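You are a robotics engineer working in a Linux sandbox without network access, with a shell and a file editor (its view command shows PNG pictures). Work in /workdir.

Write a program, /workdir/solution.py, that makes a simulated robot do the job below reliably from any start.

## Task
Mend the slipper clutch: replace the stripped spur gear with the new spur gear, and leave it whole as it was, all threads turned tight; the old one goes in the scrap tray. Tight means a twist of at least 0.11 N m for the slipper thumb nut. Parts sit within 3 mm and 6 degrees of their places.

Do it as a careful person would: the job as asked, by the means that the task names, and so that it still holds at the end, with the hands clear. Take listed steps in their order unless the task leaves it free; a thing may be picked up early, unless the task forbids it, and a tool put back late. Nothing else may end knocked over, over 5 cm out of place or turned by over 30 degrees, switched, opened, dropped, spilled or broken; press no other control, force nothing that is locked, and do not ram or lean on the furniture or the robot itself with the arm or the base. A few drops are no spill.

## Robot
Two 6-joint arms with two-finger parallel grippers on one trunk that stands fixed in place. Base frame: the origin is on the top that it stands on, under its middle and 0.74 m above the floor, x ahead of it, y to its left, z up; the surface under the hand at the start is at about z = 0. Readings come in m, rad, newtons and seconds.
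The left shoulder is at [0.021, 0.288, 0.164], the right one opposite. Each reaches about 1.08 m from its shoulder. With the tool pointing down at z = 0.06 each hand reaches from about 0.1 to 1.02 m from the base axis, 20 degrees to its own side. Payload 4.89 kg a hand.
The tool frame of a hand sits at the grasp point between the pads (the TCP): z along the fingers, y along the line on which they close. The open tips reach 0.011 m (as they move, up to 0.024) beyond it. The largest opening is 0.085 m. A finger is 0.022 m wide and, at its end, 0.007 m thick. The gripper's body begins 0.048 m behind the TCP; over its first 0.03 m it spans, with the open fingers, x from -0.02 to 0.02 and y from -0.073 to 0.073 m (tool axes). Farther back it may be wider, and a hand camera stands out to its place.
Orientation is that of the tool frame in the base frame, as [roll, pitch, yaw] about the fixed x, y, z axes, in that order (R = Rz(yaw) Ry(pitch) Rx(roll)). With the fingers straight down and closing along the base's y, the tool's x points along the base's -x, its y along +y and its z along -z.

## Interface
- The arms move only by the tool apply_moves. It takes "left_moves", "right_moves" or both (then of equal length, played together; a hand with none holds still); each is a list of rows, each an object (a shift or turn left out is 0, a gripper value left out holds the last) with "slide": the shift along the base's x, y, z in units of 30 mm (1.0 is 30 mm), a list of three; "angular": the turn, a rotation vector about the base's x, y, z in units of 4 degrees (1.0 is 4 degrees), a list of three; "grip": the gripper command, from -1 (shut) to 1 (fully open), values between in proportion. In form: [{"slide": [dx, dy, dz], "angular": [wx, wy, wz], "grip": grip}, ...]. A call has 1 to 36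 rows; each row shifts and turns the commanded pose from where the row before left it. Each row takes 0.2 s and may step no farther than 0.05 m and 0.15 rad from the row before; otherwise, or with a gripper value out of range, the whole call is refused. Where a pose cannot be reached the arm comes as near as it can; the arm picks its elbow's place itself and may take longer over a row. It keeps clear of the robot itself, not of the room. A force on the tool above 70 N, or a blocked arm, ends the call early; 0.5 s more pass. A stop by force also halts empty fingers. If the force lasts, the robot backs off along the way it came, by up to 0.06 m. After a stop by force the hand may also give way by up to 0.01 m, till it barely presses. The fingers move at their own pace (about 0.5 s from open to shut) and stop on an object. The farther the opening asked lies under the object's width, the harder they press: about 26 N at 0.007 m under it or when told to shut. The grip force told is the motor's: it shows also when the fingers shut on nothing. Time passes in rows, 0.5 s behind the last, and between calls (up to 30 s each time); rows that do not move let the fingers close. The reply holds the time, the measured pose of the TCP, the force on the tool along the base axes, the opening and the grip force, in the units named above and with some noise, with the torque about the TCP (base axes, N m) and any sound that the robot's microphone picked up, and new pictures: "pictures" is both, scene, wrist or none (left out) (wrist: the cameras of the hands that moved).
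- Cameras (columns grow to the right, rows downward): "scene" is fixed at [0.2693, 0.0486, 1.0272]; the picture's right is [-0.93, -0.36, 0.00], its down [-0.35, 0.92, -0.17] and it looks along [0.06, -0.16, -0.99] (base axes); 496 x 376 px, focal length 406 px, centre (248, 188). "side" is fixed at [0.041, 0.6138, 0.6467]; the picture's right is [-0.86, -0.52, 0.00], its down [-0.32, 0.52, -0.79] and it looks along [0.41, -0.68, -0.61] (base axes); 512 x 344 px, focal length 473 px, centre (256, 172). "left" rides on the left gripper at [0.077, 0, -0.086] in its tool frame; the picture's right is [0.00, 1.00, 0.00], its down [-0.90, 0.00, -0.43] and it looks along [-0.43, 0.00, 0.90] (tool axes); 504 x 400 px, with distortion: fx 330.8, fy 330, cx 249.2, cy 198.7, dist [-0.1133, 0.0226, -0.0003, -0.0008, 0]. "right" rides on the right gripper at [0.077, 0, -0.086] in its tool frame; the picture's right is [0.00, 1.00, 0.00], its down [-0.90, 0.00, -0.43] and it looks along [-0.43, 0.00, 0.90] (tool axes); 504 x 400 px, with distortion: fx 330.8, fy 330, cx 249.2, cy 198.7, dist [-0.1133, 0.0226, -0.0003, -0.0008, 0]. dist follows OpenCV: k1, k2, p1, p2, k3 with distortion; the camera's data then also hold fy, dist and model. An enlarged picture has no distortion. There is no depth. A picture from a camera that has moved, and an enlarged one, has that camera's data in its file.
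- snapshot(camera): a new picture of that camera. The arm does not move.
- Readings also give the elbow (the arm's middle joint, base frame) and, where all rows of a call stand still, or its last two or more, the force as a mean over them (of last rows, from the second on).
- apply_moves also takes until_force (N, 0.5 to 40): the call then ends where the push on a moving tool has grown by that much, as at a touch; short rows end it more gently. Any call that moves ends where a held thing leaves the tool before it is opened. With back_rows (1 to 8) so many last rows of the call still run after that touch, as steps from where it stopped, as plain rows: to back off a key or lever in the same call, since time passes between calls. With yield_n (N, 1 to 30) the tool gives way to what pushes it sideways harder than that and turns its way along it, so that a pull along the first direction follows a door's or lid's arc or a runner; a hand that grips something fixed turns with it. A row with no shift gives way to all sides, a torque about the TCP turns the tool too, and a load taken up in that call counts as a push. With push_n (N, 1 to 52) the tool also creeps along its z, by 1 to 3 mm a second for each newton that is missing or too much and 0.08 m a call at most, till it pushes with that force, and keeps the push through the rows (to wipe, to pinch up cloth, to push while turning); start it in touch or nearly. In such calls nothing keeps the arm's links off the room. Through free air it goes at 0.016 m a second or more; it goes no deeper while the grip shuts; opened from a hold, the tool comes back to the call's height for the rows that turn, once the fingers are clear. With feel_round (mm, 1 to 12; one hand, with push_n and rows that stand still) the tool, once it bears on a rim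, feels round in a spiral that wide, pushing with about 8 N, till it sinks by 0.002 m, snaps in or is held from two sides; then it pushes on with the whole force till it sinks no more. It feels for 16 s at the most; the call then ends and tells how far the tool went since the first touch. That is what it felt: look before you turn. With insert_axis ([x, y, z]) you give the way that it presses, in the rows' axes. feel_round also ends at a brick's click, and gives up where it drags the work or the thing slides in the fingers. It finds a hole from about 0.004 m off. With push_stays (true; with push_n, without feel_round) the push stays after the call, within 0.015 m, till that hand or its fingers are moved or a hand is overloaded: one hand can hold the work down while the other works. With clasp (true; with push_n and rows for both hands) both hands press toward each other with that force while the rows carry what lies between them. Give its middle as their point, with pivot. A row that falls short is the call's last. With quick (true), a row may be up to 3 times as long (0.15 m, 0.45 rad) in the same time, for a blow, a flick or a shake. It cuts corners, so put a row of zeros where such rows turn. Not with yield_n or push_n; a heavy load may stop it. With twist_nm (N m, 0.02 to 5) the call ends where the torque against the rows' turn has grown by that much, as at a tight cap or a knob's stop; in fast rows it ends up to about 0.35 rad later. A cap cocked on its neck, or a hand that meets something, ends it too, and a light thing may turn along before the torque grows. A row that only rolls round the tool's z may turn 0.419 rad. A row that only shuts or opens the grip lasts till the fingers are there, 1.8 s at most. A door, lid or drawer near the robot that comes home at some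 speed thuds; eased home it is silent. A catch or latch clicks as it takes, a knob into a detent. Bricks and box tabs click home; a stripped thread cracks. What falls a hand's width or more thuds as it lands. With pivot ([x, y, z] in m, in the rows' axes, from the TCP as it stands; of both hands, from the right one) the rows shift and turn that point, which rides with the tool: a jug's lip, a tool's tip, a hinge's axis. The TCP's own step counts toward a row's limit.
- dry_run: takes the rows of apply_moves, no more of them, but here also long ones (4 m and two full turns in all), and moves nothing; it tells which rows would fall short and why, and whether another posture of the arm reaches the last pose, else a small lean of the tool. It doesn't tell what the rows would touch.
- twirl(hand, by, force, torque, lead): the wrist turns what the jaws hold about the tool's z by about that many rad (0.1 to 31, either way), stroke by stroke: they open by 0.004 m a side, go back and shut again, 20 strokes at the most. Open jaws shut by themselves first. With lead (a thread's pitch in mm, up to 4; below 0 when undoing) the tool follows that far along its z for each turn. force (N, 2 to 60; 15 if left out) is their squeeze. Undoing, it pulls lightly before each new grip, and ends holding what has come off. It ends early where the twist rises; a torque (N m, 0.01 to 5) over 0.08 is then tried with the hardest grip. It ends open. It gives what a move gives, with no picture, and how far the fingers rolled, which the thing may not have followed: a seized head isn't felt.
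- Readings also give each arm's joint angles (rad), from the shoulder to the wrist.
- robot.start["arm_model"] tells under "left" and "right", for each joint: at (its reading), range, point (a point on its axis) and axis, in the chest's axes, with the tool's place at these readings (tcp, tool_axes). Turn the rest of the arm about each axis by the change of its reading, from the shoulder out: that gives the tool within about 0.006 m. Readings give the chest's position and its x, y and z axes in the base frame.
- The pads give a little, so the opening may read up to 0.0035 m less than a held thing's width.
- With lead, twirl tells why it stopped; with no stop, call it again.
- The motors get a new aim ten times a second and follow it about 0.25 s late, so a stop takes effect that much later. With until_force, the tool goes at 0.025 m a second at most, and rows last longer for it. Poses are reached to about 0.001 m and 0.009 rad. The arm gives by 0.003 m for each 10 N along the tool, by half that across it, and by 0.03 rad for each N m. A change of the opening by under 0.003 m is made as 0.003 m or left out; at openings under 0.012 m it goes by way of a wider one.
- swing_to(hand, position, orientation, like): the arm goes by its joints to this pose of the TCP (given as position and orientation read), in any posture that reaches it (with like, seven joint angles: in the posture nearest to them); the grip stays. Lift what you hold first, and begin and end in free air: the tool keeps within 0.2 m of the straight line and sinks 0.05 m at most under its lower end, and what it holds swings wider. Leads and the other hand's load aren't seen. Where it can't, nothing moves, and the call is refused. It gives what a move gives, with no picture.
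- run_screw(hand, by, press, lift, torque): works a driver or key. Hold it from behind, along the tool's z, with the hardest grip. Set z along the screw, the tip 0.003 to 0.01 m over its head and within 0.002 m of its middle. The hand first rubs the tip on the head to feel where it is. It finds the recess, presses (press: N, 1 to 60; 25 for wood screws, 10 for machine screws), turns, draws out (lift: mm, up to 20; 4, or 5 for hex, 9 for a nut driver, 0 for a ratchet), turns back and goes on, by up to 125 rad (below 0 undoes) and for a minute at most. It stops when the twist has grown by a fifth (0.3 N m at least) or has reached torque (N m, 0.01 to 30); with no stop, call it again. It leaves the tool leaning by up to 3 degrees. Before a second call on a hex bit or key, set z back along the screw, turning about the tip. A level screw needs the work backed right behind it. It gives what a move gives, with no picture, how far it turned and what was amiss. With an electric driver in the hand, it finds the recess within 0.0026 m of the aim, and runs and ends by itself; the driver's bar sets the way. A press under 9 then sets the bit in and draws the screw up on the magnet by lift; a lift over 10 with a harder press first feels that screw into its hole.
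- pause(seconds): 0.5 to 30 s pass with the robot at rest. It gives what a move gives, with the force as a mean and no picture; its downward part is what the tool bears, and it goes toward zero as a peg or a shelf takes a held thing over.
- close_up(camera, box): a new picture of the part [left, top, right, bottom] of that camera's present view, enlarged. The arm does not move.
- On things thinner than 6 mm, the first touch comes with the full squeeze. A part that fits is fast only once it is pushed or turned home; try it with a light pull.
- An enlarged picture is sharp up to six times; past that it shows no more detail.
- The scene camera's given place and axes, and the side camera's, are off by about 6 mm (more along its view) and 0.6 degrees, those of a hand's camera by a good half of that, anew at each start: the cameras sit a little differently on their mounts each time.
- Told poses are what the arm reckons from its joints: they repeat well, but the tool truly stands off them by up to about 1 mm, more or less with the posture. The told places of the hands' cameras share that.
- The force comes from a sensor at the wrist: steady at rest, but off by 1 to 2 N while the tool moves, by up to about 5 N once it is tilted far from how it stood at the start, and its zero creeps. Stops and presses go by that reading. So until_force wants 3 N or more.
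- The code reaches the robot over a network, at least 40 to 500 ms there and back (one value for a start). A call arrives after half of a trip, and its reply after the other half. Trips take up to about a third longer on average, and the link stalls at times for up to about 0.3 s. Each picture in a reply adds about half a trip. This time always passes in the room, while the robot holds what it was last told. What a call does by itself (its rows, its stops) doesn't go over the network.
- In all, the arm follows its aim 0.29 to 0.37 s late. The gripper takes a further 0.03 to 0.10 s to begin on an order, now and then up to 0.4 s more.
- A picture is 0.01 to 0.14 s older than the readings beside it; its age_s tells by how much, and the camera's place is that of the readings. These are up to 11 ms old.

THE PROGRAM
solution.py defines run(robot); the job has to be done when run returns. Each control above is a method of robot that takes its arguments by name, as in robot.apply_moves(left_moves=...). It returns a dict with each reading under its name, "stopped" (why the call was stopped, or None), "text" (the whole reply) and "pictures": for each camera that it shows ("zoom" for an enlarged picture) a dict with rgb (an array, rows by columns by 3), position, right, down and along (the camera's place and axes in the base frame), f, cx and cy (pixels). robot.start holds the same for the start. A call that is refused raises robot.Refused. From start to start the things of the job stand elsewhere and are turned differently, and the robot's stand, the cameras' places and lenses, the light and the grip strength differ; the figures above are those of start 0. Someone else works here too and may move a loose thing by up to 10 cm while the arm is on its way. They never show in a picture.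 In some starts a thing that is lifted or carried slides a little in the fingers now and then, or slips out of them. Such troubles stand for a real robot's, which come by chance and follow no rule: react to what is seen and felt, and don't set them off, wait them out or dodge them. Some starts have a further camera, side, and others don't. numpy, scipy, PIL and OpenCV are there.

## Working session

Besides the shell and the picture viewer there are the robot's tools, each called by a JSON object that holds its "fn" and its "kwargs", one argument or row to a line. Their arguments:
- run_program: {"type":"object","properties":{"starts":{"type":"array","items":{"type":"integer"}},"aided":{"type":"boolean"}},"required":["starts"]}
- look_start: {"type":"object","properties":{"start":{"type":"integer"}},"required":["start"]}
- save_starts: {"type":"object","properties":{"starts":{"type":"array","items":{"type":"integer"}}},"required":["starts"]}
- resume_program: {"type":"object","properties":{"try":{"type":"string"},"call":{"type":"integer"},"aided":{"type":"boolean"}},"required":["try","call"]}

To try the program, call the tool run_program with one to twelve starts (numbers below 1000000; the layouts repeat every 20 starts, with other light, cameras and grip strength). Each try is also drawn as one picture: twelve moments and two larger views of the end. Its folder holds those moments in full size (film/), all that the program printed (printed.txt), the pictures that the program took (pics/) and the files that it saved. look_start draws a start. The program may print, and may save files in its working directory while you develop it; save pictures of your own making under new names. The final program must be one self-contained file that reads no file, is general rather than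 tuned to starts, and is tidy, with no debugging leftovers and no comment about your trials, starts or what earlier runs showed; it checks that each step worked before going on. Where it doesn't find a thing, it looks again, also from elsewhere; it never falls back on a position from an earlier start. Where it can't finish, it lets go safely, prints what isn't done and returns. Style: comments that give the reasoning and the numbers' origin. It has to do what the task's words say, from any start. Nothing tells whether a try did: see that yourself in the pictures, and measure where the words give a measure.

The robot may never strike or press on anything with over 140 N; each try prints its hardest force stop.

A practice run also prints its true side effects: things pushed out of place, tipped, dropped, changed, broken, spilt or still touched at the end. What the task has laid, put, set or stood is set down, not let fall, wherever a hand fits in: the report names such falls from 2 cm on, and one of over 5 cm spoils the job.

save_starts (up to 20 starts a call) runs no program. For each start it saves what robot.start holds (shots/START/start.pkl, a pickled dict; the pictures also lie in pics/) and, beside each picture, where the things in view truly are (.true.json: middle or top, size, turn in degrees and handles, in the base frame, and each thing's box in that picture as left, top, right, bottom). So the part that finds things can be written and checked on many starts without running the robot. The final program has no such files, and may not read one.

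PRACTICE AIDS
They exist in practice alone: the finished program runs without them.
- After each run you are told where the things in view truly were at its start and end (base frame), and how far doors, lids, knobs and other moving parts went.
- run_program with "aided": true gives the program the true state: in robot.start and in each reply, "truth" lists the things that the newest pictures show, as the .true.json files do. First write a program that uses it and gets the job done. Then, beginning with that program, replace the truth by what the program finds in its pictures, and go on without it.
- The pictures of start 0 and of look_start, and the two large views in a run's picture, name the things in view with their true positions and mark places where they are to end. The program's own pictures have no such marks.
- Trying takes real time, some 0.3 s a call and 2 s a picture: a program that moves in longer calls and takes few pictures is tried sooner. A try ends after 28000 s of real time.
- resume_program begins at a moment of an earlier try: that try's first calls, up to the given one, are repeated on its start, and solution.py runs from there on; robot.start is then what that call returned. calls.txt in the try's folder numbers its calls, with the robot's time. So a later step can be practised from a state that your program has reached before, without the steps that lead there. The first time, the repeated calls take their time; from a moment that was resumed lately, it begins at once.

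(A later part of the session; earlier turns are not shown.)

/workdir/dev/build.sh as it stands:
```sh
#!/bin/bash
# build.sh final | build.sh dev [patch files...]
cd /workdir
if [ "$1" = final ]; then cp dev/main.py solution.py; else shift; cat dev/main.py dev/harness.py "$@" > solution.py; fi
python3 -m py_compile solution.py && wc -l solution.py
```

```bash
cd /workdir && sed -n 880,1295p dev/main.py; cat dev/harness.py dev/p_drop.py
```

```text
    def search(self, part):
        """Finds a part wherever and however it lies, trying first where something has changed."""
        self.where.pop(part, None)
        for outlook, view in self.overviews():
            plan, first = (self.plan_of(v, BOARD.top + part.height, view.origin)
                           for v in (view, self.first_views.get(outlook, view)))
            changed = plan.changed_since(first)
            for other, pose in self.where.items():
                if isinstance(other, Part) and not self.on_shaft(pose):
                    changed &= ~plan.near(at_height(pose.p, plan.level), other.width / 2 + 6 * MM)
            weight = self.before_leaflet(plan) + 10 * plan.mean(changed, 0.7 * part.width)
            guesses = []
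            for place in plan.blobs(part, weight, 5):
                guesses += filter(None, [self.identify(part, view.origin, place)])
                if guesses and guesses[0].score > GOOD_MATCH + 0.3:
                    break
            for guess in sorted(guesses, key=lambda guess: guess.score < GOOD_MATCH)[:3]:
                found = self.measure(part, guess)
                if found:
                    self.where[part] = found
                    self.leaflet = max(self.leaflet, self.ahead(found.p) + part.width / 2)
                    return found
        raise Setback(f"the {part.name} is not in any picture")

    def identify(self, part, eye, place):
        """A first pose for the part, if it is what the hand camera sees toward place."""
        sight = np.linspace(eye, place + 0.05 * (place - eye), 200)
        under = self.ground(sight, self.blocks()) + part.height / 2
        place = sight[np.argmax(sight[:, 2] <= under)] if (sight[:, 2] <= under).any() else place
        view = self.camera.zoom(place, part.width / 2 + 0.015)
        best = None
        for R in attitudes(part) if view else ():
            guess = fit_part(part, [view], Pose(place, R), 5 * MM + part.width / 10, 0.03, 25 * DEG)
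            if guess.score > (best.score if best else PART_MATCH) and colour_fits(part, view, guess):
                best = guess
                if best.score > GOOD_MATCH + 0.2:
                    break
        return best

    def measure(self, part, guess):
        """The part's whole pose, from close views from up to three sides."""
        views, yaws, blocks, hand = [], [], self.blocks(), hand_points(0.085)
        if not self.held:
            self.arm.grip(0.085)
        for yaw in np.array([0, -120, -180, 90, -60, 45, -90, -150]) * DEG:
            tool = Pose(at_height(guess.p, max(CARRY, guess.p[2] + 0.07)), pointing_down(yaw))
            sight = np.linspace(guess.p, tool.world(self.camera.place), 40)[2:]
            if (len(views) == 3 or any(abs(wrap(yaw - other)) < 55 * DEG for other in yaws)
                    or (sight[:, 2] < self.ground(sight, blocks)).sum() > 2
                    or self.overlap(tool, hand, blocks) or not self.reachable(tool)):
                continue
            self.travel(tool)
            views.append(self.camera.zoom(guess.p, part.width / 2 + 0.018))
            yaws.append(yaw)
        views = [view for view in views if view]
        if len(views) < 2:
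            return None
        best = None
        for R in [guess.R] + attitudes(part):
            found = fit_part(part, views[:1], Pose(guess.p, R), 8 * MM, 0.015, 25 * DEG)
            found = fit_part(part, views, found, MM, 0.02, 8 * DEG)
            best = found if best is None or found.score > best.score else best
            if best.score > GOOD_MATCH + 0.2:
                break
        rivals = [best]
        if part is NUT:  # the same knurled drum, with the collar at its other end
            rivals.append(Pose(best.world(sum(NUT.drums[0][1:]) * UP), best.R * FLIP))
        best = max((fit_part(part, views, rival, MM, 2 * MM, 8 * DEG) for rival in rivals), key=lambda r: r.score)
        if best.score < GOOD_MATCH - 0.07 or not any(colour_fits(part, view, best) for view in views):
            return None
        if part is not NUT and best.axis[2] < 0:
            best = replace(best, R=best.R * FLIP)  # all but the nut are alike on both faces
        if best.axis[2] > np.cos((18 if part is SPRING else 3) * DEG):
            best = replace(best, R=about_z(best.yaw))  # upright, as near as can be told
        return best

    def sight(self, part, pose, reach, **options):
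        """The part's pose now; if it is no longer there, its place is forgotten."""
        seen = self.camera.see(part, pose, reach, **options)
        if seen is None:
            self.where.pop(part, None)
            raise Setback(f"the {part.name} is not where it should be")
        self.where[part] = seen
        return seen

    # ---- picking up

    def plan_grasp(self, part, pose):
        """The clear and reachable grasp across the part's width that is most nearly along its axis."""
        options = []
        for turn, lean, gap in product(np.arange(-180, 180, 22.5) * DEG, np.arange(*LEANS, 5 * DEG).tolist()
                                       + [LEANS[1]], (0.014, 0.007)):
            R = pointing_down(self.work_yaw + turn, lean)
            closing = R.apply([0, 1, 0])
            askew = closing @ pose.axis
            if abs(askew) > 0.2:
                continue
            R = turn_between(closing, (closing - askew * pose.axis) / np.sqrt(1 - askew ** 2)) * R
            facing = -R.apply(UP) @ pose.axis
            slant = np.arccos(np.clip(facing if part is NUT else abs(facing), -1, 1))
            cost = slant + 0.03 * abs(turn) + abs(askew) / 2 + (0.06 if gap < 0.01 else 0)
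            options.append((cost, R, part.width + gap))
        blocks, tried = self.blocks(without=part), 0
        for _, R, opening in sorted(options, key=lambda option: option[0]):
            tool = Pose(pose.p - R.apply(UP) * (finger_reach(part.width) - part.bite), R)
            hand = np.vstack([hand_points(opening), hand_points(part.width)])
            rise = self.overlap(tool, hand, blocks)
            tool = tool.shifted(rise * UP)
            # The pads must still come down to the part's middle.
            if tool.world(hand)[:, 2].min() > pose.p[2] - MM or rise > 8 * MM:
                continue
            if self.overlap(tool.shifted(-0.035 * tool.axis), hand, blocks):
                continue
            if any(apart(tool.p, other.p) < 5 * MM and (other.R.inv() * R).magnitude() < 20 * DEG
                   for other in self.balked):
                continue
            if self.reachable(tool):
                return tool, opening
            tried += 1
            if tried > 150:
                break
        self.where.pop(part, None)
        self.balked.clear()
        raise Setback(f"the fingers cannot get at the {part.name}")

    def reach_round(self, part):
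        """Brings the open fingers round the part, looking on the way and again when they are there."""
        pose = self.where.get(part) or self.search(part)
        tool, opening = self.plan_grasp(part, pose)
        hover = tool.shifted(-0.035 * tool.axis)
        self.travel(Pose(at_height(hover.p, max(CARRY, hover.p[2])), hover.R))
        self.arm.grip(opening)
        self.balked.append(tool)  # stays if the hand does not get there
        self.travel(hover)
        shift = self.sight(part, pose, 7 * MM).p - pose.p
        if np.linalg.norm(shift) > 2 * MM:
            self.move(hover.shifted(shift))
        self.move(tool.shifted(shift), step=3 * MM, until_force=GUARD)
        self.balked.pop()
        shift = self.sight(part, self.where[part], 3 * MM).p - pose.p
        self.arm.settle(tool.p + shift)

    def pick_up(self, part):
        """Leaves the part in the fingers at carrying height."""
        if self.held is part:
            return
        self.reach_round(part)
        if self.on_shaft(self.where[part]):
            if part is NUT:
                self.unscrew()
            if part is OLD_GEAR and self.mesh is None:
                self.mesh = self.where[part].yaw
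        self.close_on(part)
        # A part that binds on the shaft or the peg must not lift what it sits on.
        self.move(Pose(at_height(self.arm.aim.p, max(CARRY, self.arm.aim.p[2] + 0.02)), self.arm.aim.R),
                  step=3 * MM, until_force=GUARD)

    def close_on(self, part):
        hold = self.arm.pose.relative(self.where.pop(part))
        self.arm.grip(0)
        if abs(self.arm.read("opening") - part.width) > 3.5 * MM:
            self.arm.grip(part.width + 0.01)
            raise Setback(f"the fingers missed the {part.name}")
        if part is not NUT and hold.axis[2] > 0:
            hold = replace(hold, R=hold.R * FLIP)
        self.held, self.hold = part, Pose(hold.p * [1, 0, 1], hold.R)  # the pads centre it between them

    def let_go(self, gap=0.008):
        self.arm.grip(self.held.width + gap)
        self.held = None

    # ---- setting down

    @property
    def slant(self):
        """The angle, about the closing line, between the held part's axis and the tool's."""
        return np.arctan2(-self.hold.axis[0], -self.hold.axis[2])

    def placing(self, point, floor, yaw, extra_lean=0.0):
        """The tool pose at that yaw that stands the held part on floor, as upright as the hand can lean."""
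        R = pointing_down(yaw, np.clip(extra_lean - self.slant, *LEANS))
        middle = at_height(point, floor + self.held.half_height(R.apply(self.hold.axis)))
        return Pose(middle - R.apply(self.hold.p), R)

    def set_down(self, tool, gap):
        """Lowers the part till it is borne, and lets go; returns where it should now lie."""
        self.travel(tool.shifted(7 * MM * UP))
        if self.try_move(tool.shifted(-6 * MM * UP), step=MM, until_force=TOUCH):
            raise Setback(f"nothing is under the {self.held.name}")
        laid = self.arm.pose.carrying(self.hold)
        self.let_go(gap)
        self.move(self.arm.aim.shifted(0.045 * UP))
        return laid

    def parking_places(self):
        """Tool poses that stand the held part on the board with room round it, the best first."""
        part, board, blocks = self.held, self.where[BOARD], self.blocks()
        half = np.array(BOARD.rims[0]) - part.width / 2 - 0.018
        spots = board.world([(x, y, 0) for x, y in product(np.linspace(-half[0], half[0], 9),
                                                           np.linspace(-half[1], half[1], 25))])
        room = np.min([block.distance(spots) for block in blocks + self.spent], axis=0) - part.width / 2
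        # Close to the trunk and the arms' feet the hand can take only a few poses.
        cramp = sum(np.maximum(radius - np.hypot(*(spots[:, :2] - foot).T), 0) for foot, radius in
                    (((0, 0), 0.2), ((0.06, 0.42), 0.3), ((0.06, -0.42), 0.36)))
        cost = np.hypot(*(spots - self.shaft.p).T[:2]) - 5 * np.minimum(room, 0.04) + 3 * cramp
        hand = np.vstack([hand_points(part.width + 0.014), hand_points(part.width)])
        for index in np.argsort(cost):
            if room[index] < 0.012:
                continue
            for turn in np.array([0, 45, -45, 90, -90, 135, -135, 180]) * DEG:
                tool = self.placing(spots[index], BOARD.top, self.work_yaw + turn)
                rise = self.overlap(tool, hand, blocks)
                if rise < 7 * MM and (rise < 2 * MM or abs(self.slant) > 10 * DEG):
                    yield spots[index], tool.shifted(max(rise - MM, 0) * UP)

    def park(self):
        """Stands the held part on bare board. A part that lay on its side is set upright by this."""
        part = self.held
        for spot, tool in islice(self.parking_places(), 100):
            if self.reachable(tool):
                break
        else:
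            raise Setback(f"there is no room for the {part.name}")
        self.travel(Pose(at_height(tool.p, CARRY), tool.R))
        self.spent.append(Block(Pose(spot), (0, 0), part.width / 2, 0))  # stays if this fails
        view = self.camera.zoom(spot, part.width / 2 + 0.01) if abs(self.slant) < 10 * DEG else None
        if view:
            plan = Plan(view, spot, part.width / 2 + 4 * MM, MM)
            glare = plan.rgb[..., 0] > 240
            if (plan.seen & ~plan.mask(BOARD) & ~glare).mean() > 0.05:
                raise Setback(f"the place for the {part.name} is not bare")
        self.set_down(tool, 0.008)
        self.spent.pop()
        upright = Pose(spot + part.height / 2 * UP)
        self.where[part] = self.camera.see(part, upright, 6 * MM) or self.search(part)

    def take_off(self, part):
        self.pick_up(part)
        self.park()

    def scrap(self):
        """Sets the stripped gear down in the tray."""
        if TRAY not in self.where:
            self.find_tray()
        self.pick_up(OLD_GEAR)
        if abs(self.slant) > 25 * DEG:
            self.park()
            self.pick_up(OLD_GEAR)
        # Only along the tray's length is there room for the fingers beside the gear.
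        tray = self.where[TRAY]
        for lean, turn, half_turn in product((0, 12, -12, 22, -22), (0, 12, -12), (0, 180)):
            stance = ((half_turn + turn) * DEG, lean * DEG)
            if self.reachable(self.in_tray(tray, *stance)):
                break
        else:
            del self.where[TRAY]
            raise Setback("the tray is out of reach")
        for height, least in ((0.13, GOOD_MATCH - 0.1), (0.04, PART_MATCH - 0.1)):
            self.travel(self.in_tray(tray, *stance).shifted(height * UP))
            view = self.camera.zoom(tray.p, 0.06)
            tray = view and fit(TRAY, [view], tray, 5 * MM, spin=4 * DEG)
            if not tray or tray.score < least:
                del self.where[TRAY]
                raise Setback("the tray is not where it was")
            self.where[TRAY] = tray
        self.where[OLD_GEAR] = self.set_down(self.in_tray(tray, *stance), 0.004)
        self.travel(Pose(at_height(self.arm.aim.p, CARRY), self.arm.aim.R))
        if not self.scrapped():
            raise Setback("the stripped gear is not lying in the tray")

    def in_tray(self, tray, turn, lean):
        return self.placing(tray.p, tray.p[2] - TRAY_DEPTH, tray.yaw + turn, lean)

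    def scrapped(self):
        """Whether the hand camera sees the tray where it was, and the stripped gear flat on its floor."""
        tray = self.where[TRAY]
        view = self.camera.zoom(tray.p, 0.06)
        if view:
            tray = fit(TRAY, [view], tray, 8 * MM, spin=8 * DEG)
            gear = fit_part(OLD_GEAR, [view], tray.shifted((OLD_GEAR.height / 2 - TRAY_DEPTH) * UP), 0.017)
            if tray.score > PART_MATCH and gear.score > GOOD_MATCH:
                self.where.update({TRAY: tray, OLD_GEAR: gear})
                return True
        self.where.pop(OLD_GEAR, None)
        del self.where[TRAY]
        return False

    def check_tray(self):
        if not self.held:
            self.find_tray()
            if self.scrapped():
                return
        self.scrap()

    # ---- fitting on the shaft

    def fit_to_mount(self):
        """The nut has to be on the tool's axis to be twirled; the others just must not foul the fingers."""
        nominal = finger_reach(self.held.width) - self.held.bite
        off_axis, slant = (1.2 * MM, 3 * DEG) if self.held is NUT else (8 * MM, 21 * DEG)
        return abs(self.hold.p[0]) < off_axis and abs(self.slant) < slant and self.hold.p[2] < nominal + 4 * MM

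    def over_shaft(self, z):
        """The tool pose that has the held part upright on the shaft's line, with its middle at z."""
        blocks = self.blocks()
        hand = hand_points(self.held.width + 0.008)
        for turn in np.array([0, 180, 36, -36, 144, -144]) * DEG:
            yaw = self.work_yaw + turn
            if self.held is NEW_GEAR:
                spin = (self.placing(self.shaft.p, 0, yaw).carrying(self.hold)).yaw
                yaw += wrap(self.mesh - spin, 0, HOLE_PITCH)
            home = self.placing(self.shaft.p, self.held.seat - self.held.height / 2, yaw)
            if self.overlap(home, hand, blocks) < 4 * MM and self.reachable(home):
                return home.shifted((z - self.held.seat) * UP)
        self.park()
        raise Setback("the hand cannot reach the shaft as it holds the part")

    def slide_on(self, part, under, depth):
        """Lowers the part over the shaft till its middle is below depth, and keeps hold of it."""
        self.pick_up(part)
        for _ in range(2):  # from upside down the nut takes two quarter turns
            if not self.fit_to_mount():
                self.park()
                self.pick_up(part)
        start = SHAFT_TIP + part.height / 2 + 5 * MM
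        above = self.over_shaft(start)
        self.travel(above.shifted(0.06 * UP))  # from here the camera sees past the held part
        mark = self.camera.see(under, self.seated(under), 7 * MM)
        if mark is None:
            self.map_out(self.overview())
            raise Setback(f"the {under.name} is not where it was")
        self.shaft = Pose(at_height(mark.p, 0), self.shaft.R)
        self.move(self.placing(self.shaft.p, start - part.height / 2, self.arm.split(above.R)[2]))
        seen = self.camera.see(part, self.arm.pose.carrying(self.hold), 4 * MM, 5 * MM, 15 * DEG, least=0.35)
        if seen:
            self.hold = self.arm.pose.relative(seen)
        if not seen or not self.fit_to_mount():
            self.park()
            raise Setback(f"the {part.name} shifted in the fingers")
        self.move(self.placing(self.shaft.p, start - part.height / 2, self.arm.split(above.R)[2]))
        self.arm.settle(at_height(self.shaft.p, start), self.hold.p)
        # The bore can catch on the shaft's tip, and again where its thread ends.
        for _ in range(4):
            height = self.arm.pose.world(self.hold.p)[2]
            self.try_move(self.arm.aim.shifted((part.seat - 2 * MM - height) * UP), step=MM, until_force=TOUCH)
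            if self.arm.pose.world(self.hold.p)[2] < depth:
                return
            self.arm.feel_round()
            self.check_load()
        raise Setback(f"the {part.name} does not go down the shaft")

    def fit_on(self, part, under):
        self.slide_on(part, under, part.seat + 5 * MM)
        self.let_go()
        self.move(Pose(at_height(self.arm.aim.p, CARRY), self.arm.aim.R))
        self.sight(part, self.seated(part), 2.5 * MM)

    # ---- the thread

    def centre_on_nut(self):
        """A twirl leaves the hand open, a little askew and off the nut; this sets it right again."""
        self.arm.grip(NUT.width + 0.014)
        below = self.arm.pose.world([0, 0, finger_reach(NUT.width) - NUT.bite])
        view = self.camera.zoom(below, 0.024)
        nut = fit_part(NUT, [view], Pose(below), 4 * MM, 5 * MM)
        if nut.score < GOOD_MATCH:
            self.where.pop(NUT, None)
            raise Setback("the thumb nut is not between the fingers")
        self.where[NUT] = nut
        goal = nut.p + (finger_reach(NUT.width) - NUT.bite) * UP
        self.move(Pose(goal, pointing_down(self.arm.split(self.arm.aim.R)[2])))
        self.arm.settle(goal)
        return nut.p[2] - NUT.seat

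    def unscrew(self):
        """One twirl gives two and a half turns."""
        for _ in range(5):
            self.arm.twirl(by=-31, lead=-PITCH_MM, torque=0.3)
            if "come off" in self.arm.stopped:
                self.where[NUT] = Pose(self.arm.pose.world([0, 0, finger_reach(NUT.width) - NUT.bite]))
                return
            if self.centre_on_nut() > THREAD + 0.5 * MM:
                return
        raise Setback("the thumb nut does not come off")

    def fit_nut(self):
        self.slide_on(NUT, PLATE, NUT.seat + THREAD + 2 * MM)
        self.held = None
        for _ in range(6):
            self.arm.twirl(by=31, lead=PITCH_MM, torque=TIGHT - 0.03)
            stiff = "twist" in self.arm.stopped
            if self.centre_on_nut() < 2 * MM and stiff:
                return
        raise Setback("the thumb nut does not go home")

    def tighten(self):
        """Turns on in small steps till the wrist reads the twist, which grows by 0.005 N m a degree.

        It is read right after each step, since the pads creep and it fades within two seconds.
        """
        self.reach_round(NUT)
        zero, twists = self.arm.resting_twist(), [0.0]
        self.arm.grip(0)
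        while len(twists) <= 8 and np.mean(twists[-2:]) < TIGHT:
            self.arm.go(Pose(self.arm.aim.p, about_z(-5 * DEG) * self.arm.aim.R))
            twists.append(self.arm.read("ft_torque")[2] - zero)
        self.arm.grip(NUT.width + 0.014)
        print('   twists', np.round(twists, 2).tolist(), zero)
        if np.mean(twists[-2:]) < TIGHT:
            raise Setback("the thumb nut is not tight yet")
        if self.centre_on_nut() > 2 * MM:
            raise Setback("the thumb nut is stiff but not home")


def run(robot):
    Job(robot).run()


# ======================= development harness (not part of the final program)
import sys, time, pickle, traceback, functools
np.set_printoptions(precision=1, suppress=True, linewidth=200)
TN = {NUT: 'slipper thumb nut', SPRING: 'slipper spring', PLATE: 'slipper plate', OLD_GEAR: 'stripped spur gear', NEW_GEAR: 'new spur gear', TRAY: 'scrap tray'}
OPT = dict(drop=0)
#OPTIONS
class Tap:
    def __init__(s, r):
        s.r = r; s.start = r.start; s.Refused = r.Refused; s.T = {}; s.t = 0; s.n = 0; s.pics = []; s.up(r.start)
    def up(s, o):
        s.t = o.get('t', s.t)
        for t in o.get('truth', []):
            if 'centre' in t: s.T[t['name']] = t
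    def __getattr__(s, k):
        def f(**kw):
            o = getattr(s.r, k)(**kw); s.n += 1; s.up(o)
            if k == 'twirl' or 'feel_round' in kw or (o.get('stopped') and not ('as much as was asked' in o['stopped'] and kw.get('until_force') == TOUCH)) or 'heard' in o['text']:
                print('   %s #%d t=%.0f' % (k, s.n, s.t), o.get('fingers rolled', ''), o.get('left_position'), o.get('left_contact_force'), o.get('left_ft_torque'), str(o.get('stopped'))[:70], [l for l in o['text'].split('\n') if 'heard' in l] or '')
            return o
        return f
def fmt(x, J):
    if isinstance(x, Pose):
        S = J.shaft.p if J.shaft is not None else 0
        return '%s tilt %.0f yaw %.0f sc %.2f' % ((x.p - S) / MM, np.arccos(np.clip(x.axis[2], -1, 1)) / DEG, x.yaw / DEG, x.score)
    if isinstance(x, (Part, Slab)): return x.name
    if isinstance(x, tuple): return ' '.join(fmt(y, J) for y in x)
    if isinstance(x, float): return '%.4f' % x
    if isinstance(x, np.ndarray): return str(x / MM)
    return str(x) if isinstance(x, (bool, np.bool_, str, type(None))) else ''
def trace(cls, name, J):
    f = getattr(cls, name)
    def g(self, *a, **k):
        r = f(self, *a, **k); j = J[0]; tr = ''
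        if a and isinstance(a[0], Part) and isinstance(r, Pose) and TN.get(a[0]) in j.robot.T:
            t = j.robot.T[TN[a[0]]]; tr = ' | err %s tilt %s' % ((r.p - t['centre']) / MM, t['tilt'])
        print('  %s #%d t=%.0f %s -> %s%s' % (name, j.robot.n, j.robot.t, ' '.join(fmt(x, j) for x in a[:1]), fmt(r, j), tr)); sys.stdout.flush()
        return r
    setattr(cls, name, g)
def run(robot):
    real = sys.stdout; sys.stdout = open('out.txt', 'w'); t0 = time.process_time()
    tap = Tap(robot); job = Job(tap); J = [job]
    trace(Camera, 'see', J)
    for n in ('plan_grasp', 'identify', 'measure', 'find_tray', 'centre_on_nut', 'set_down', 'scrapped'): trace(Job, n, J)
    go = Arm.go
    def go1(self, goal, step=0.03, **o):
        r = go(self, goal, step, **o)
        if not r and not self.stopped:
            off = goal.relative(self.pose); print('   SHORT #%d' % tap.n, goal.p / MM, self.split(goal.R) / DEG, 'off', off.p / MM, off.R.as_rotvec() / DEG, self.read('joint angles'))
        return r
    Arm.go = go1
    cf = colour_fits
    def cf1(part, view, pose):
        if pose.score > 0.55 and pose.axis[2] > 0.95:
            rgb = view.sample(view.picture['rgb'], pose.world(part.skin(pose.local(view.origin))))[0]
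            print('    colour %s %.2f %s %s' % (part.name.replace(' ', '_'), coloured_like(part, rgb).mean(), np.median(rgb, 0).tolist(), np.round(np.median(tints(rgb), 0).astype(float), 2).tolist()))
        return cf(part, view, pose)
    globals()['colour_fits'] = cf1
    if 'patch' in globals(): patch(job)
    try: job.run()
    except Exception: traceback.print_exc(file=sys.stdout)
    print('END t=%.0f calls=%d cpu=%.0f' % (tap.t, tap.n, time.process_time() - t0)); sys.stdout.flush(); sys.stdout = real
    print(''.join(l for l in open('out.txt') if not l.startswith(' '))[-1200:])

def patch(job):
    """Lets one or two parts fall during carrying moves; which ones depends on the start picture."""
    import zlib
    rng = np.random.default_rng(zlib.crc32(job.robot.start['pictures']['scene']['rgb'].tobytes()))
    # (part, number of the carrying move)
    parts = [NUT, SPRING, PLATE, OLD_GEAR, NEW_GEAR]
    plan = {}
    for i in rng.choice(5, NDROP, replace=False):
        plan[parts[i]] = int(rng.integers(1, 4 if parts[i] in (OLD_GEAR, NEW_GEAR) else 9))
    print('PLAN', {p.name: n for p, n in plan.items()})
    go = Arm.go
    def go2(self, goal, step=0.03, **o):
        p = job.held
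        if self is job.arm and p in plan and np.linalg.norm(goal.p - self.aim.p) > 0.02:
            plan[p] -= 1
            if plan[p] < 0:
                del plan[p]
                f = rng.uniform(0.15, 0.9)
                a, b = self.split(self.aim.R), self.split(goal.R); m = a + f * (b - a)
                mid = Pose(self.aim.p + f * (goal.p - self.aim.p), Rot.from_rotvec(m * [1, 1, 0]) * about_z(m[2]) * FLIP)
                go(self, mid, step, **o)
                print('DROP', p.name, 'at', np.round((self.pose.p - job.shaft.p) / MM), 'call', job.robot.n)
                self.grip(p.width + 0.004); self.grip(0)
                return False
        return go(self, goal, step, **o)
    Arm.go = go2
NDROP = 2
```

```bash
cd /workdir && dev/build.sh dev
```

```text
1359 solution.py
```

{"fn": "run_program", "kwargs": {
  "starts": [114,143,135,162,118,133,178,170,107,124,108,125],
  "aided": true
}}

```text
start 114: the program ran to its end; ended at 849 s after 314 calls; force stops 0; side effects: none; picture: runs/023_start114/film.png
truly, at the start (base frame, m): new spur gear middle [0.262, 0.217, 0.02], turned -90.0 degrees; slipper plate middle [0.262, 0.082, 0.093], turned -90.0 degrees; slipper thumb nut middle [0.262, 0.082, 0.119], turned -90.0 degrees; stripped spur gear middle [0.262, 0.082, 0.085], turned -90.0 degrees; scrap tray top [0.262, -0.078, 0.013], turned -90.0 degrees; leaflet middle [0.494, 0.152, 0.133], turned -87.0 degrees; clamped gearbox middle [0.254, 0.078, 0.065], turned -90.0 degrees; scrap tray middle [0.262, -0.078, 0.018], turned -90.0 degrees; repair board middle [0.262, 0.082, 0.012], turned -90.0 degrees
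truly, at the end (base frame, m): new spur gear middle [0.262, 0.082, 0.085], turned -90.0 degrees; slipper plate middle [0.262, 0.082, 0.093], turned -90.0 degrees; slipper thumb nut middle [0.261, 0.083, 0.119], turned 56.0 degrees; stripped spur gear middle [0.26, -0.078, 0.016], turned 0.0 degrees; scrap tray top [0.262, -0.078, 0.013], turned -90.0 degrees; clamped gearbox middle [0.253, 0.079, 0.065], turned -90.0 degrees; leaflet middle [0.494, 0.152, 0.133], turned -87.0 degrees; repair board middle [0.262, 0.082, 0.012], turned -90.0 degrees; scrap tray middle [0.262, -0.078, 0.018], turned -90.0 degrees
The clutch is mended.
END t=849 calls=314 cpu=20

start 143: the program ran to its end; ended at 872 s after 367 calls; force stops 0; side effects: none; picture: runs/023_start143/film.png
truly, at the start (base frame, m): new spur gear middle [0.212, 0.067, 0.02], turned -90.0 degrees; slipper plate middle [0.212, -0.068, 0.093], turned -90.0 degrees; slipper thumb nut middle [0.212, -0.068, 0.119], turned -90.0 degrees; stripped spur gear middle [0.212, -0.068, 0.085], turned -90.0 degrees; scrap tray top [0.212, -0.228, 0.013], turned -90.0 degrees; leaflet middle [0.469, -0.166, 0.133], turned -97.0 degrees; clamped gearbox middle [0.204, -0.072, 0.065], turned -90.0 degrees; repair board middle [0.212, -0.068, 0.012], turned -90.0 degrees; scrap tray middle [0.212, -0.228, 0.018], turned -90.0 degrees
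truly, at the end (base frame, m): new spur gear middle [0.212, -0.067, 0.085], turned -90.0 degrees; slipper plate middle [0.211, -0.067, 0.093], turned -103.0 degrees; slipper thumb nut middle [0.212, -0.067, 0.119], turned 125.0 degrees; stripped spur gear middle [0.216, -0.227, 0.016], turned -180.0 degrees; scrap tray top [0.212, -0.228, 0.013], turned -90.0 degrees; clamped gearbox middle [0.204, -0.071, 0.065], turned -90.0 degrees; leaflet middle [0.469, -0.166, 0.133], turned -97.0 degrees; repair board middle [0.212, -0.068, 0.012], turned -90.0 degrees; scrap tray middle [0.212, -0.228, 0.018], turned -90.0 degrees
screwing on the thumb nut: the thumb nut shifted in the fingers
The clutch is mended.
END t=872 calls=367 cpu=20

start 135: the program ran to its end; ended at 880 s after 357 calls; force stops 0; side effects: none; picture: runs/023_start135/film.png
truly, at the start (base frame, m): new spur gear middle [0.212, 0.217, 0.02], turned -90.0 degrees; slipper plate middle [0.212, 0.082, 0.093], turned -90.0 degrees; slipper thumb nut middle [0.212, 0.082, 0.119], turned -90.0 degrees; stripped spur gear middle [0.212, 0.082, 0.085], turned -90.0 degrees; scrap tray top [0.212, -0.078, 0.013], turned -90.0 degrees; leaflet middle [0.464, 0.134, 0.133], turned -88.0 degrees; clamped gearbox middle [0.204, 0.078, 0.065], turned -90.0 degrees; scrap tray middle [0.212, -0.078, 0.018], turned -90.0 degrees; repair board middle [0.212, 0.082, 0.012], turned -90.0 degrees
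truly, at the end (base frame, m): new spur gear middle [0.212, 0.081, 0.085], turned -90.0 degrees; slipper plate middle [0.212, 0.081, 0.093], turned -138.0 degrees; slipper thumb nut middle [0.212, 0.081, 0.119], turned 57.0 degrees; stripped spur gear middle [0.209, -0.078, 0.016], turned 0.0 degrees; scrap tray top [0.212, -0.078, 0.013], turned -90.0 degrees; clamped gearbox middle [0.204, 0.077, 0.065], turned -90.0 degrees; leaflet middle [0.464, 0.134, 0.133], turned -88.0 degrees; repair board middle [0.212, 0.081, 0.012], turned -90.0 degrees; scrap tray middle [0.212, -0.078, 0.018], turned -90.0 degrees
fitting the plate: the plate is not where it should be
The clutch is mended.
END t=880 calls=357 cpu=39

start 162: the program ran to its end; ended at 902 s after 378 calls; force stops 0; side effects: none; picture: runs/023_start162/film.png
truly, at the start (base frame, m): new spur gear middle [0.312, 0.217, 0.02], turned -90.0 degrees; slipper plate middle [0.312, 0.082, 0.093], turned -90.0 degrees; slipper spring middle [0.312, 0.082, 0.105], turned -90.0 degrees; slipper thumb nut middle [0.312, 0.082, 0.119], turned -90.0 degrees; stripped spur gear middle [0.312, 0.082, 0.085], turned -90.0 degrees; scrap tray top [0.312, -0.078, 0.013], turned -90.0 degrees; leaflet middle [0.559, 0.176, 0.133], turned -85.0 degrees; scrap tray middle [0.312, -0.078, 0.018], turned -90.0 degrees
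truly, at the end (base frame, m): new spur gear middle [0.311, 0.082, 0.085], turned -90.0 degrees; slipper plate middle [0.311, 0.083, 0.093], turned -90.0 degrees; slipper spring middle [0.311, 0.082, 0.105], turned -90.0 degrees; slipper thumb nut middle [0.311, 0.082, 0.119], turned 76.0 degrees; stripped spur gear middle [0.31, -0.077, 0.016], turned 0.0 degrees; scrap tray top [0.312, -0.077, 0.013], turned -90.0 degrees; clamped gearbox middle [0.303, 0.078, 0.065], turned -90.0 degrees; leaflet middle [0.559, 0.176, 0.133], turned -85.0 degrees; repair board middle [0.312, 0.082, 0.012], turned -90.0 degrees; scrap tray middle [0.312, -0.077, 0.018], turned -90.0 degrees
screwing on the thumb nut: the thumb nut is not where it should be
screwing on the thumb nut: the thumb nut shifted in the fingers
The clutch is mended.
END t=902 calls=378 cpu=37

start 118: the program ran to its end; ended at 803 s after 324 calls; force stops 0; side effects: none; picture: runs/023_start118/film.png
truly, at the start (base frame, m): new spur gear middle [0.312, 0.067, 0.02], turned -90.0 degrees; slipper plate middle [0.312, -0.068, 0.093], turned -90.0 degrees; slipper spring middle [0.312, -0.068, 0.105], turned -90.0 degrees; slipper thumb nut middle [0.312, -0.068, 0.119], turned -90.0 degrees; stripped spur gear middle [0.312, -0.068, 0.085], turned -90.0 degrees; scrap tray top [0.312, -0.228, 0.013], turned -90.0 degrees; leaflet middle [0.592, -0.091, 0.133], turned -97.0 degrees; clamped gearbox middle [0.304, -0.072, 0.065], turned -90.0 degrees; repair board middle [0.312, -0.068, 0.012], turned -90.0 degrees
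truly, at the end (base frame, m): new spur gear middle [0.312, -0.068, 0.085], turned -90.0 degrees; slipper plate middle [0.312, -0.068, 0.093], turned -90.0 degrees; slipper spring middle [0.311, -0.069, 0.105], turned -90.0 degrees; slipper thumb nut middle [0.311, -0.068, 0.119], turned 54.0 degrees; stripped spur gear middle [0.308, -0.229, 0.016], turned -1.0 degrees; scrap tray top [0.312, -0.229, 0.013], turned -90.0 degrees; clamped gearbox middle [0.303, -0.072, 0.065], turned -90.0 degrees; repair board middle [0.312, -0.068, 0.012], turned -90.0 degrees; leaflet middle [0.592, -0.091, 0.133], turned -97.0 degrees; scrap tray middle [0.312, -0.229, 0.018], turned -90.0 degrees
The clutch is mended.
END t=803 calls=324 cpu=20

start 133: the program ran to its end; ended at 815 s after 316 calls; force stops 0; side effects: none; picture: runs/023_start133/film.png
truly, at the start (base frame, m): new spur gear middle [0.262, 0.217, 0.02], turned -90.0 degrees; slipper plate middle [0.262, 0.082, 0.093], turned -90.0 degrees; slipper thumb nut middle [0.262, 0.082, 0.119], turned -90.0 degrees; stripped spur gear middle [0.262, 0.082, 0.085], turned -90.0 degrees; scrap tray top [0.262, -0.078, 0.013], turned -90.0 degrees; leaflet middle [0.537, 0.02, 0.133], turned -99.0 degrees; clamped gearbox middle [0.254, 0.078, 0.065], turned -90.0 degrees; scrap tray middle [0.262, -0.078, 0.018], turned -90.0 degrees; repair board middle [0.262, 0.082, 0.012], turned -90.0 degrees
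truly, at the end (base frame, m): new spur gear middle [0.262, 0.082, 0.085], turned -90.0 degrees; slipper plate middle [0.262, 0.082, 0.093], turned -102.0 degrees; slipper thumb nut middle [0.262, 0.082, 0.119], turned 61.0 degrees; stripped spur gear middle [0.258, -0.078, 0.016], turned 0.0 degrees; scrap tray top [0.262, -0.078, 0.013], turned -90.0 degrees; clamped gearbox middle [0.254, 0.078, 0.065], turned -90.0 degrees; repair board middle [0.262, 0.082, 0.012], turned -90.0 degrees; leaflet middle [0.537, 0.02, 0.133], turned -99.0 degrees; scrap tray middle [0.262, -0.078, 0.018], turned -90.0 degrees
The clutch is mended.
END t=815 calls=316 cpu=19

start 178: the program ran to its end; ended at 868 s after 369 calls; force stops 0; side effects: none; picture: runs/023_start178/film.png
truly, at the start (base frame, m): new spur gear middle [0.312, 0.067, 0.02], turned -90.0 degrees; slipper plate middle [0.312, -0.068, 0.093], turned -90.0 degrees; slipper spring middle [0.312, -0.068, 0.105], turned -90.0 degrees; slipper thumb nut middle [0.312, -0.068, 0.119], turned -90.0 degrees; stripped spur gear middle [0.312, -0.068, 0.085], turned -90.0 degrees; scrap tray top [0.312, -0.228, 0.013], turned -90.0 degrees; leaflet middle [0.592, -0.091, 0.133], turned -97.0 degrees; clamped gearbox middle [0.304, -0.072, 0.065], turned -90.0 degrees; repair board middle [0.312, -0.068, 0.012], turned -90.0 degrees
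truly, at the end (base frame, m): new spur gear middle [0.311, -0.068, 0.085], turned -83.0 degrees; slipper plate middle [0.312, -0.067, 0.093], turned -90.0 degrees; slipper spring middle [0.311, -0.068, 0.105], turned -46.0 degrees; slipper thumb nut middle [0.312, -0.068, 0.119], turned 42.0 degrees; stripped spur gear middle [0.31, -0.226, 0.016], turned 0.0 degrees; scrap tray top [0.312, -0.227, 0.013], turned -90.0 degrees; clamped gearbox middle [0.304, -0.072, 0.065], turned -90.0 degrees; repair board middle [0.312, -0.068, 0.012], turned -90.0 degrees; leaflet middle [0.592, -0.091, 0.133], turned -97.0 degrees; scrap tray middle [0.312, -0.227, 0.018], turned -90.0 degrees
fitting the spring: the spring is not where it should be
The clutch is mended.
END t=868 calls=369 cpu=24

start 170: the program ran to its end; ended at 887 s after 337 calls; force stops 0; side effects: none; picture: runs/023_start170/film.png
truly, at the start (base frame, m): new spur gear middle [0.312, 0.117, 0.02], turned -90.0 degrees; slipper plate middle [0.312, -0.018, 0.093], turned -90.0 degrees; slipper thumb nut middle [0.312, -0.018, 0.119], turned -90.0 degrees; stripped spur gear middle [0.312, -0.018, 0.085], turned -90.0 degrees; scrap tray top [0.312, -0.178, 0.013], turned -90.0 degrees; leaflet middle [0.535, 0.083, 0.133], turned -92.0 degrees
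truly, at the end (base frame, m): new spur gear middle [0.312, -0.018, 0.085], turned -90.0 degrees; slipper plate middle [0.312, -0.018, 0.093], turned -90.0 degrees; slipper spring middle [0.313, -0.019, 0.105], turned -90.0 degrees; slipper thumb nut middle [0.312, -0.018, 0.119], turned 53.0 degrees; stripped spur gear middle [0.309, -0.177, 0.016], turned -6.0 degrees; scrap tray top [0.312, -0.178, 0.013], turned -90.0 degrees; clamped gearbox middle [0.304, -0.022, 0.065], turned -90.0 degrees; leaflet middle [0.535, 0.083, 0.133], turned -92.0 degrees; repair board middle [0.312, -0.018, 0.012], turned -90.0 degrees; scrap tray middle [0.312, -0.178, 0.018], turned -90.0 degrees
The clutch is mended.
END t=886 calls=337 cpu=20

start 107: the program ran to its end; ended at 847 s after 352 calls; force stops 0; side effects: none; picture: runs/023_start107/film.png
truly, at the start (base frame, m): new spur gear middle [0.262, 0.117, 0.02], turned -90.0 degrees; slipper plate middle [0.262, -0.018, 0.093], turned -90.0 degrees; slipper thumb nut middle [0.262, -0.018, 0.119], turned -90.0 degrees; stripped spur gear middle [0.262, -0.018, 0.085], turned -90.0 degrees; scrap tray top [0.262, -0.178, 0.013], turned -90.0 degrees; leaflet middle [0.547, 0.012, 0.133], turned -94.0 degrees; scrap tray middle [0.262, -0.178, 0.018], turned -90.0 degrees
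truly, at the end (base frame, m): new spur gear middle [0.26, -0.017, 0.085], turned -91.0 degrees; slipper plate middle [0.261, -0.017, 0.093], turned -109.0 degrees; slipper thumb nut middle [0.26, -0.017, 0.119], turned 43.0 degrees; stripped spur gear middle [0.259, -0.176, 0.016], turned -1.0 degrees; scrap tray top [0.262, -0.177, 0.013], turned -90.0 degrees; clamped gearbox middle [0.252, -0.021, 0.065], turned -91.0 degrees; repair board middle [0.262, -0.018, 0.012], turned -90.0 degrees; leaflet middle [0.547, 0.012, 0.133], turned -94.0 degrees; scrap tray middle [0.262, -0.177, 0.018], turned -90.0 degrees
fitting the plate: the plate slipped out of the fingers
The clutch is mended.
END t=847 calls=352 cpu=22

start 124: the program ran to its end; ended at 825 s after 318 calls; force stops 0; side effects: none; picture: runs/023_start124/film.png
truly, at the start (base frame, m): new spur gear middle [0.162, 0.117, 0.02], turned -90.0 degrees; slipper plate middle [0.162, -0.018, 0.093], turned -90.0 degrees; slipper spring middle [0.162, -0.018, 0.105], turned -90.0 degrees; slipper thumb nut middle [0.162, -0.018, 0.119], turned -90.0 degrees; stripped spur gear middle [0.162, -0.018, 0.085], turned -90.0 degrees; scrap tray top [0.162, -0.178, 0.013], turned -90.0 degrees; leaflet middle [0.435, 0.084, 0.133], turned -103.0 degrees; scrap tray middle [0.162, -0.178, 0.018], turned -90.0 degrees; clamped gearbox middle [0.154, -0.022, 0.065], turned -90.0 degrees
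truly, at the end (base frame, m): new spur gear middle [0.161, -0.017, 0.085], turned -90.0 degrees; slipper plate middle [0.161, -0.017, 0.093], turned -90.0 degrees; slipper spring middle [0.161, -0.017, 0.105], turned -90.0 degrees; slipper thumb nut middle [0.161, -0.017, 0.119], turned -134.0 degrees; stripped spur gear middle [0.156, -0.178, 0.016], turned 0.0 degrees; scrap tray top [0.162, -0.178, 0.013], turned -90.0 degrees; clamped gearbox middle [0.153, -0.021, 0.065], turned -90.0 degrees; repair board middle [0.162, -0.018, 0.012], turned -90.0 degrees; leaflet middle [0.435, 0.084, 0.133], turned -103.0 degrees; scrap tray middle [0.162, -0.178, 0.018], turned -90.0 degrees
The clutch is mended.
END t=825 calls=318 cpu=20

start 108: the program ran to its end; ended at 1041 s after 393 calls; force stops 0; side effects: none; picture: runs/023_start108/film.png
truly, at the start (base frame, m): new spur gear middle [0.162, 0.167, 0.02], turned -90.0 degrees; slipper plate middle [0.162, 0.032, 0.093], turned -90.0 degrees; slipper thumb nut middle [0.162, 0.032, 0.119], turned -90.0 degrees; stripped spur gear middle [0.162, 0.032, 0.085], turned -90.0 degrees; scrap tray top [0.162, -0.128, 0.013], turned -90.0 degrees; leaflet middle [0.411, 0.147, 0.133], turned -84.0 degrees
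truly, at the end (base frame, m): new spur gear middle [0.161, 0.032, 0.085], turned -90.0 degrees; slipper plate middle [0.16, 0.033, 0.093], turned -90.0 degrees; slipper thumb nut middle [0.161, 0.032, 0.119], turned 65.0 degrees; stripped spur gear middle [0.159, -0.126, 0.016], turned 0.0 degrees; scrap tray top [0.162, -0.127, 0.013], turned -90.0 degrees; clamped gearbox middle [0.153, 0.028, 0.065], turned -90.0 degrees; leaflet middle [0.411, 0.147, 0.133], turned -84.0 degrees; repair board middle [0.162, 0.032, 0.012], turned -90.0 degrees; scrap tray middle [0.162, -0.127, 0.018], turned -90.0 degrees
screwing on the thumb nut: the thumb nut is not where it should be
The clutch is mended.
END t=1041 calls=393 cpu=36

start 125: the program ran to its end; ended at 802 s after 343 calls; force stops 0; side effects: none; picture: runs/023_start125/film.png
truly, at the start (base frame, m): new spur gear middle [0.162, 0.217, 0.02], turned -90.0 degrees; slipper plate middle [0.162, 0.082, 0.093], turned -90.0 degrees; slipper thumb nut middle [0.162, 0.082, 0.119], turned -90.0 degrees; stripped spur gear middle [0.162, 0.082, 0.085], turned -90.0 degrees; scrap tray top [0.162, -0.078, 0.013], turned -90.0 degrees; leaflet middle [0.451, 0.085, 0.133], turned -86.0 degrees; clamped gearbox middle [0.154, 0.078, 0.065], turned -90.0 degrees; repair board middle [0.162, 0.082, 0.012], turned -90.0 degrees; scrap tray middle [0.162, -0.078, 0.018], turned -90.0 degrees
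truly, at the end (base frame, m): new spur gear middle [0.161, 0.083, 0.085], turned -91.0 degrees; slipper plate middle [0.161, 0.084, 0.093], turned -105.0 degrees; slipper thumb nut middle [0.161, 0.083, 0.119], turned 52.0 degrees; stripped spur gear middle [0.16, -0.078, 0.016], turned 0.0 degrees; scrap tray top [0.162, -0.078, 0.013], turned -90.0 degrees; clamped gearbox middle [0.153, 0.079, 0.065], turned -91.0 degrees; repair board middle [0.162, 0.082, 0.012], turned -90.0 degrees; leaflet middle [0.451, 0.085, 0.133], turned -86.0 degrees; scrap tray middle [0.162, -0.078, 0.018], turned -90.0 degrees
The clutch is mended.
END t=802 calls=343 cpu=20
```

```bash
cd /workdir/runs && grep -H SHORT 023_*/out.txt | cut -c1-250; grep -H twists 023_*/out.txt; echo; for d in 023_*; do echo $d; grep colour $d/out.txt | awk '{k=$2; v=$3; if(!(k in m)||v<m[k]){m[k]=v; l[k]=$0}} END{for(k in m) print l[k]}'; done
```

```text
023_start107/out.txt:   twists [0.0, 0.24, 0.32] 0.0325
023_start108/out.txt:   twists [0.0, 0.16, 0.2] -0.0025
023_start114/out.txt:   twists [0.0, 0.14, 0.14, 0.15, 0.24] 0.0125
023_start118/out.txt:   twists [0.0, 0.09, 0.02, 0.13, 0.2, 0.19] -0.0025
023_start124/out.txt:   twists [0.0, 0.17, 0.22] 0.0275
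023_start125/out.txt:   twists [0.0, 0.18, 0.22] 0.022500000000000003
023_start133/out.txt:   twists [0.0, 0.16, 0.16, 0.18] -0.005
023_start135/out.txt:   twists [0.0, 0.07, 0.04, 0.16, 0.22] 0.0125
023_start143/out.txt:   twists [0.0, 0.17, 0.15, 0.18, 0.23] 0.01
023_start162/out.txt:   twists [0.0, 0.15, 0.12, 0.03, 0.1, 0.16, 0.18] -0.005
023_start170/out.txt:   twists [0.0, 0.1, 0.15, 0.16, 0.16, 0.25] -0.0225
023_start178/out.txt:   twists [0.0, 0.14, 0.17, 0.12, 0.03, 0.06, 0.13, 0.23] 0.0175

023_start107
    colour new_gear 0.83 [234.0, 211.0, 188.0] [0.1, 0.11]
    colour stripped_gear 0.97 [85.0, 57.0, 36.0] [0.37, 0.38]
    colour plate 0.44 [140.5, 48.0, 41.5] [0.92, 0.11]
    colour hub 1.00 [117.5, 107.0, 99.5] [0.09, 0.09]
    colour thumb_nut 0.88 [112.0, 71.0, 18.0] [0.42, 1.12]
    colour spring 0.82 [108.0, 91.0, 76.5] [0.12, 0.15]
023_start108
    colour new_gear 0.94 [185.5, 179.5, 168.5] [0.04, 0.06]
    colour stripped_gear 0.97 [70.5, 50.5, 34.0] [0.29, 0.33]
    colour plate 0.42 [143.0, 63.0, 59.0] [0.81, 0.04]
    colour hub 1.00 [97.0, 93.5, 90.0] [0.03, 0.04]
    colour thumb_nut 0.82 [112.0, 76.0, 26.0] [0.35, 0.92]
    colour spring 0.85 [44.0, 39.0, 37.0] [0.07, 0.09]
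023_start114
    colour new_gear 0.87 [167.0, 157.0, 138.0] [0.06, 0.13]
    colour stripped_gear 0.93 [63.5, 43.0, 26.0] [0.35, 0.41]
    colour plate 0.35 [142.0, 67.0, 57.0] [0.79, 0.13]
    colour hub 1.00 [80.5, 74.0, 65.0] [0.07, 0.12]
    colour thumb_nut 0.91 [98.0, 62.0, 14.5] [0.4, 1.14]
    colour spring 0.85 [79.0, 71.0, 59.0] [0.1, 0.17]
023_start118
    colour new_gear 0.94 [214.0, 212.0, 200.0] [0.01, 0.06]
    colour stripped_gear 0.97 [83.5, 61.0, 42.0] [0.29, 0.33]
    colour plate 0.39 [166.0, 83.0, 76.0] [0.72, 0.06]
    colour hub 1.00 [151.0, 149.5, 142.0] [0.01, 0.05]
    colour thumb_nut 0.79 [137.0, 96.0, 32.0] [0.33, 0.98]
    colour spring 0.88 [89.0, 78.0, 72.0] [0.03, 0.09]
023_start124
    colour new_gear 0.90 [228.5, 209.0, 183.0] [0.09, 0.12]
    colour stripped_gear 0.97 [77.0, 51.5, 32.0] [0.36, 0.39]
    colour plate 0.38 [158.0, 68.5, 59.0] [0.85, 0.12]
    colour hub 1.00 [100.5, 91.0, 81.0] [0.1, 0.11]
    colour thumb_nut 0.88 [124.0, 80.0, 22.0] [0.42, 1.09]
    colour spring 0.76 [117.0, 96.0, 74.5] [0.13, 0.17]
023_start125
    colour new_gear 0.88 [255.0, 254.5, 239.0] [0.0, 0.06]
    colour stripped_gear 0.97 [95.5, 64.0, 41.0] [0.37, 0.38]
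    colour plate 0.39 [177.0, 71.0, 61.0] [0.91, 0.12]
    colour hub 1.00 [97.0, 85.0, 74.0] [0.11, 0.13]
    colour thumb_nut 0.78 [169.0, 110.0, 34.0] [0.41, 0.99]
    colour spring 0.82 [126.0, 108.0, 81.0] [0.13, 0.16]
023_start133
    colour new_gear 0.75 [254.0, 245.5, 218.0] [0.03, 0.12]
    colour stripped_gear 0.97 [101.0, 66.0, 41.0] [0.37, 0.42]
    colour plate 0.41 [202.5, 73.0, 60.5] [0.94, 0.14]
    colour hub 1.00 [142.0, 128.0, 113.5] [0.1, 0.12]
    colour thumb_nut 0.88 [156.5, 98.5, 27.0] [0.43, 1.1]
    colour spring 0.74 [129.0, 109.5, 84.0] [0.13, 0.19]
023_start135
    colour new_gear 0.94 [188.0, 181.0, 169.0] [0.04, 0.07]
    colour stripped_gear 0.97 [62.5, 43.5, 29.0] [0.31, 0.33]
    colour plate 0.39 [135.0, 64.0, 58.0] [0.79, 0.06]
    colour hub 1.00 [98.0, 94.5, 89.0] [0.04, 0.05]
    colour thumb_nut 0.82 [125.0, 85.0, 25.0] [0.36, 1.0]
    colour spring 0.85 [54.0, 50.0, 43.0] [0.08, 0.11]
023_start143
    colour new_gear 0.94 [197.5, 185.0, 173.5] [0.06, 0.06]
    colour stripped_gear 0.97 [65.0, 44.0, 28.0] [0.34, 0.34]
    colour plate 0.41 [121.0, 46.5, 41.5] [0.9, 0.07]
    colour hub 1.00 [96.5, 89.0, 83.5] [0.07, 0.06]
    colour thumb_nut 0.78 [117.0, 76.5, 23.0] [0.38, 0.97]
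    colour spring 0.82 [102.5, 90.0, 74.0] [0.09, 0.1]
023_start162
    colour new_gear 0.91 [253.5, 254.0, 254.0] [0.0, 0.0]
    colour stripped_gear 0.97 [116.5, 83.0, 54.5] [0.33, 0.38]
    colour plate 0.35 [235.0, 102.0, 89.0] [0.7, 0.12]
    colour hub 1.00 [133.0, 123.0, 109.5] [0.07, 0.11]
    colour thumb_nut 0.85 [174.0, 117.0, 37.0] [0.38, 1.01]
    colour spring 0.85 [107.0, 89.0, 77.0] [0.09, 0.15]
023_start170
    colour new_gear 0.80 [197.5, 180.0, 153.5] [0.09, 0.15]
    colour stripped_gear 0.93 [80.5, 51.5, 31.0] [0.37, 0.42]
    colour plate 0.41 [150.0, 61.5, 50.5] [0.85, 0.16]
    colour hub 1.00 [122.0, 111.5, 97.0] [0.08, 0.12]
    colour thumb_nut 0.88 [125.5, 80.5, 25.0] [0.41, 1.01]
    colour spring 0.79 [101.5, 85.0, 69.0] [0.12, 0.18]
023_start178
    colour new_gear 1.00 [217.5, 229.5, 226.5] [-0.05, 0.02]
    colour stripped_gear 0.97 [81.5, 64.5, 45.5] [0.21, 0.3]
    colour plate 0.39 [138.0, 67.0, 65.0] [0.71, 0.04]
    colour hub 1.00 [80.5, 85.5, 82.0] [-0.04, 0.03]
    colour thumb_nut 0.73 [134.0, 102.0, 37.0] [0.27, 0.88]
    colour spring 0.78 [116.0, 113.0, 80.5] [0.01, 0.1]
```

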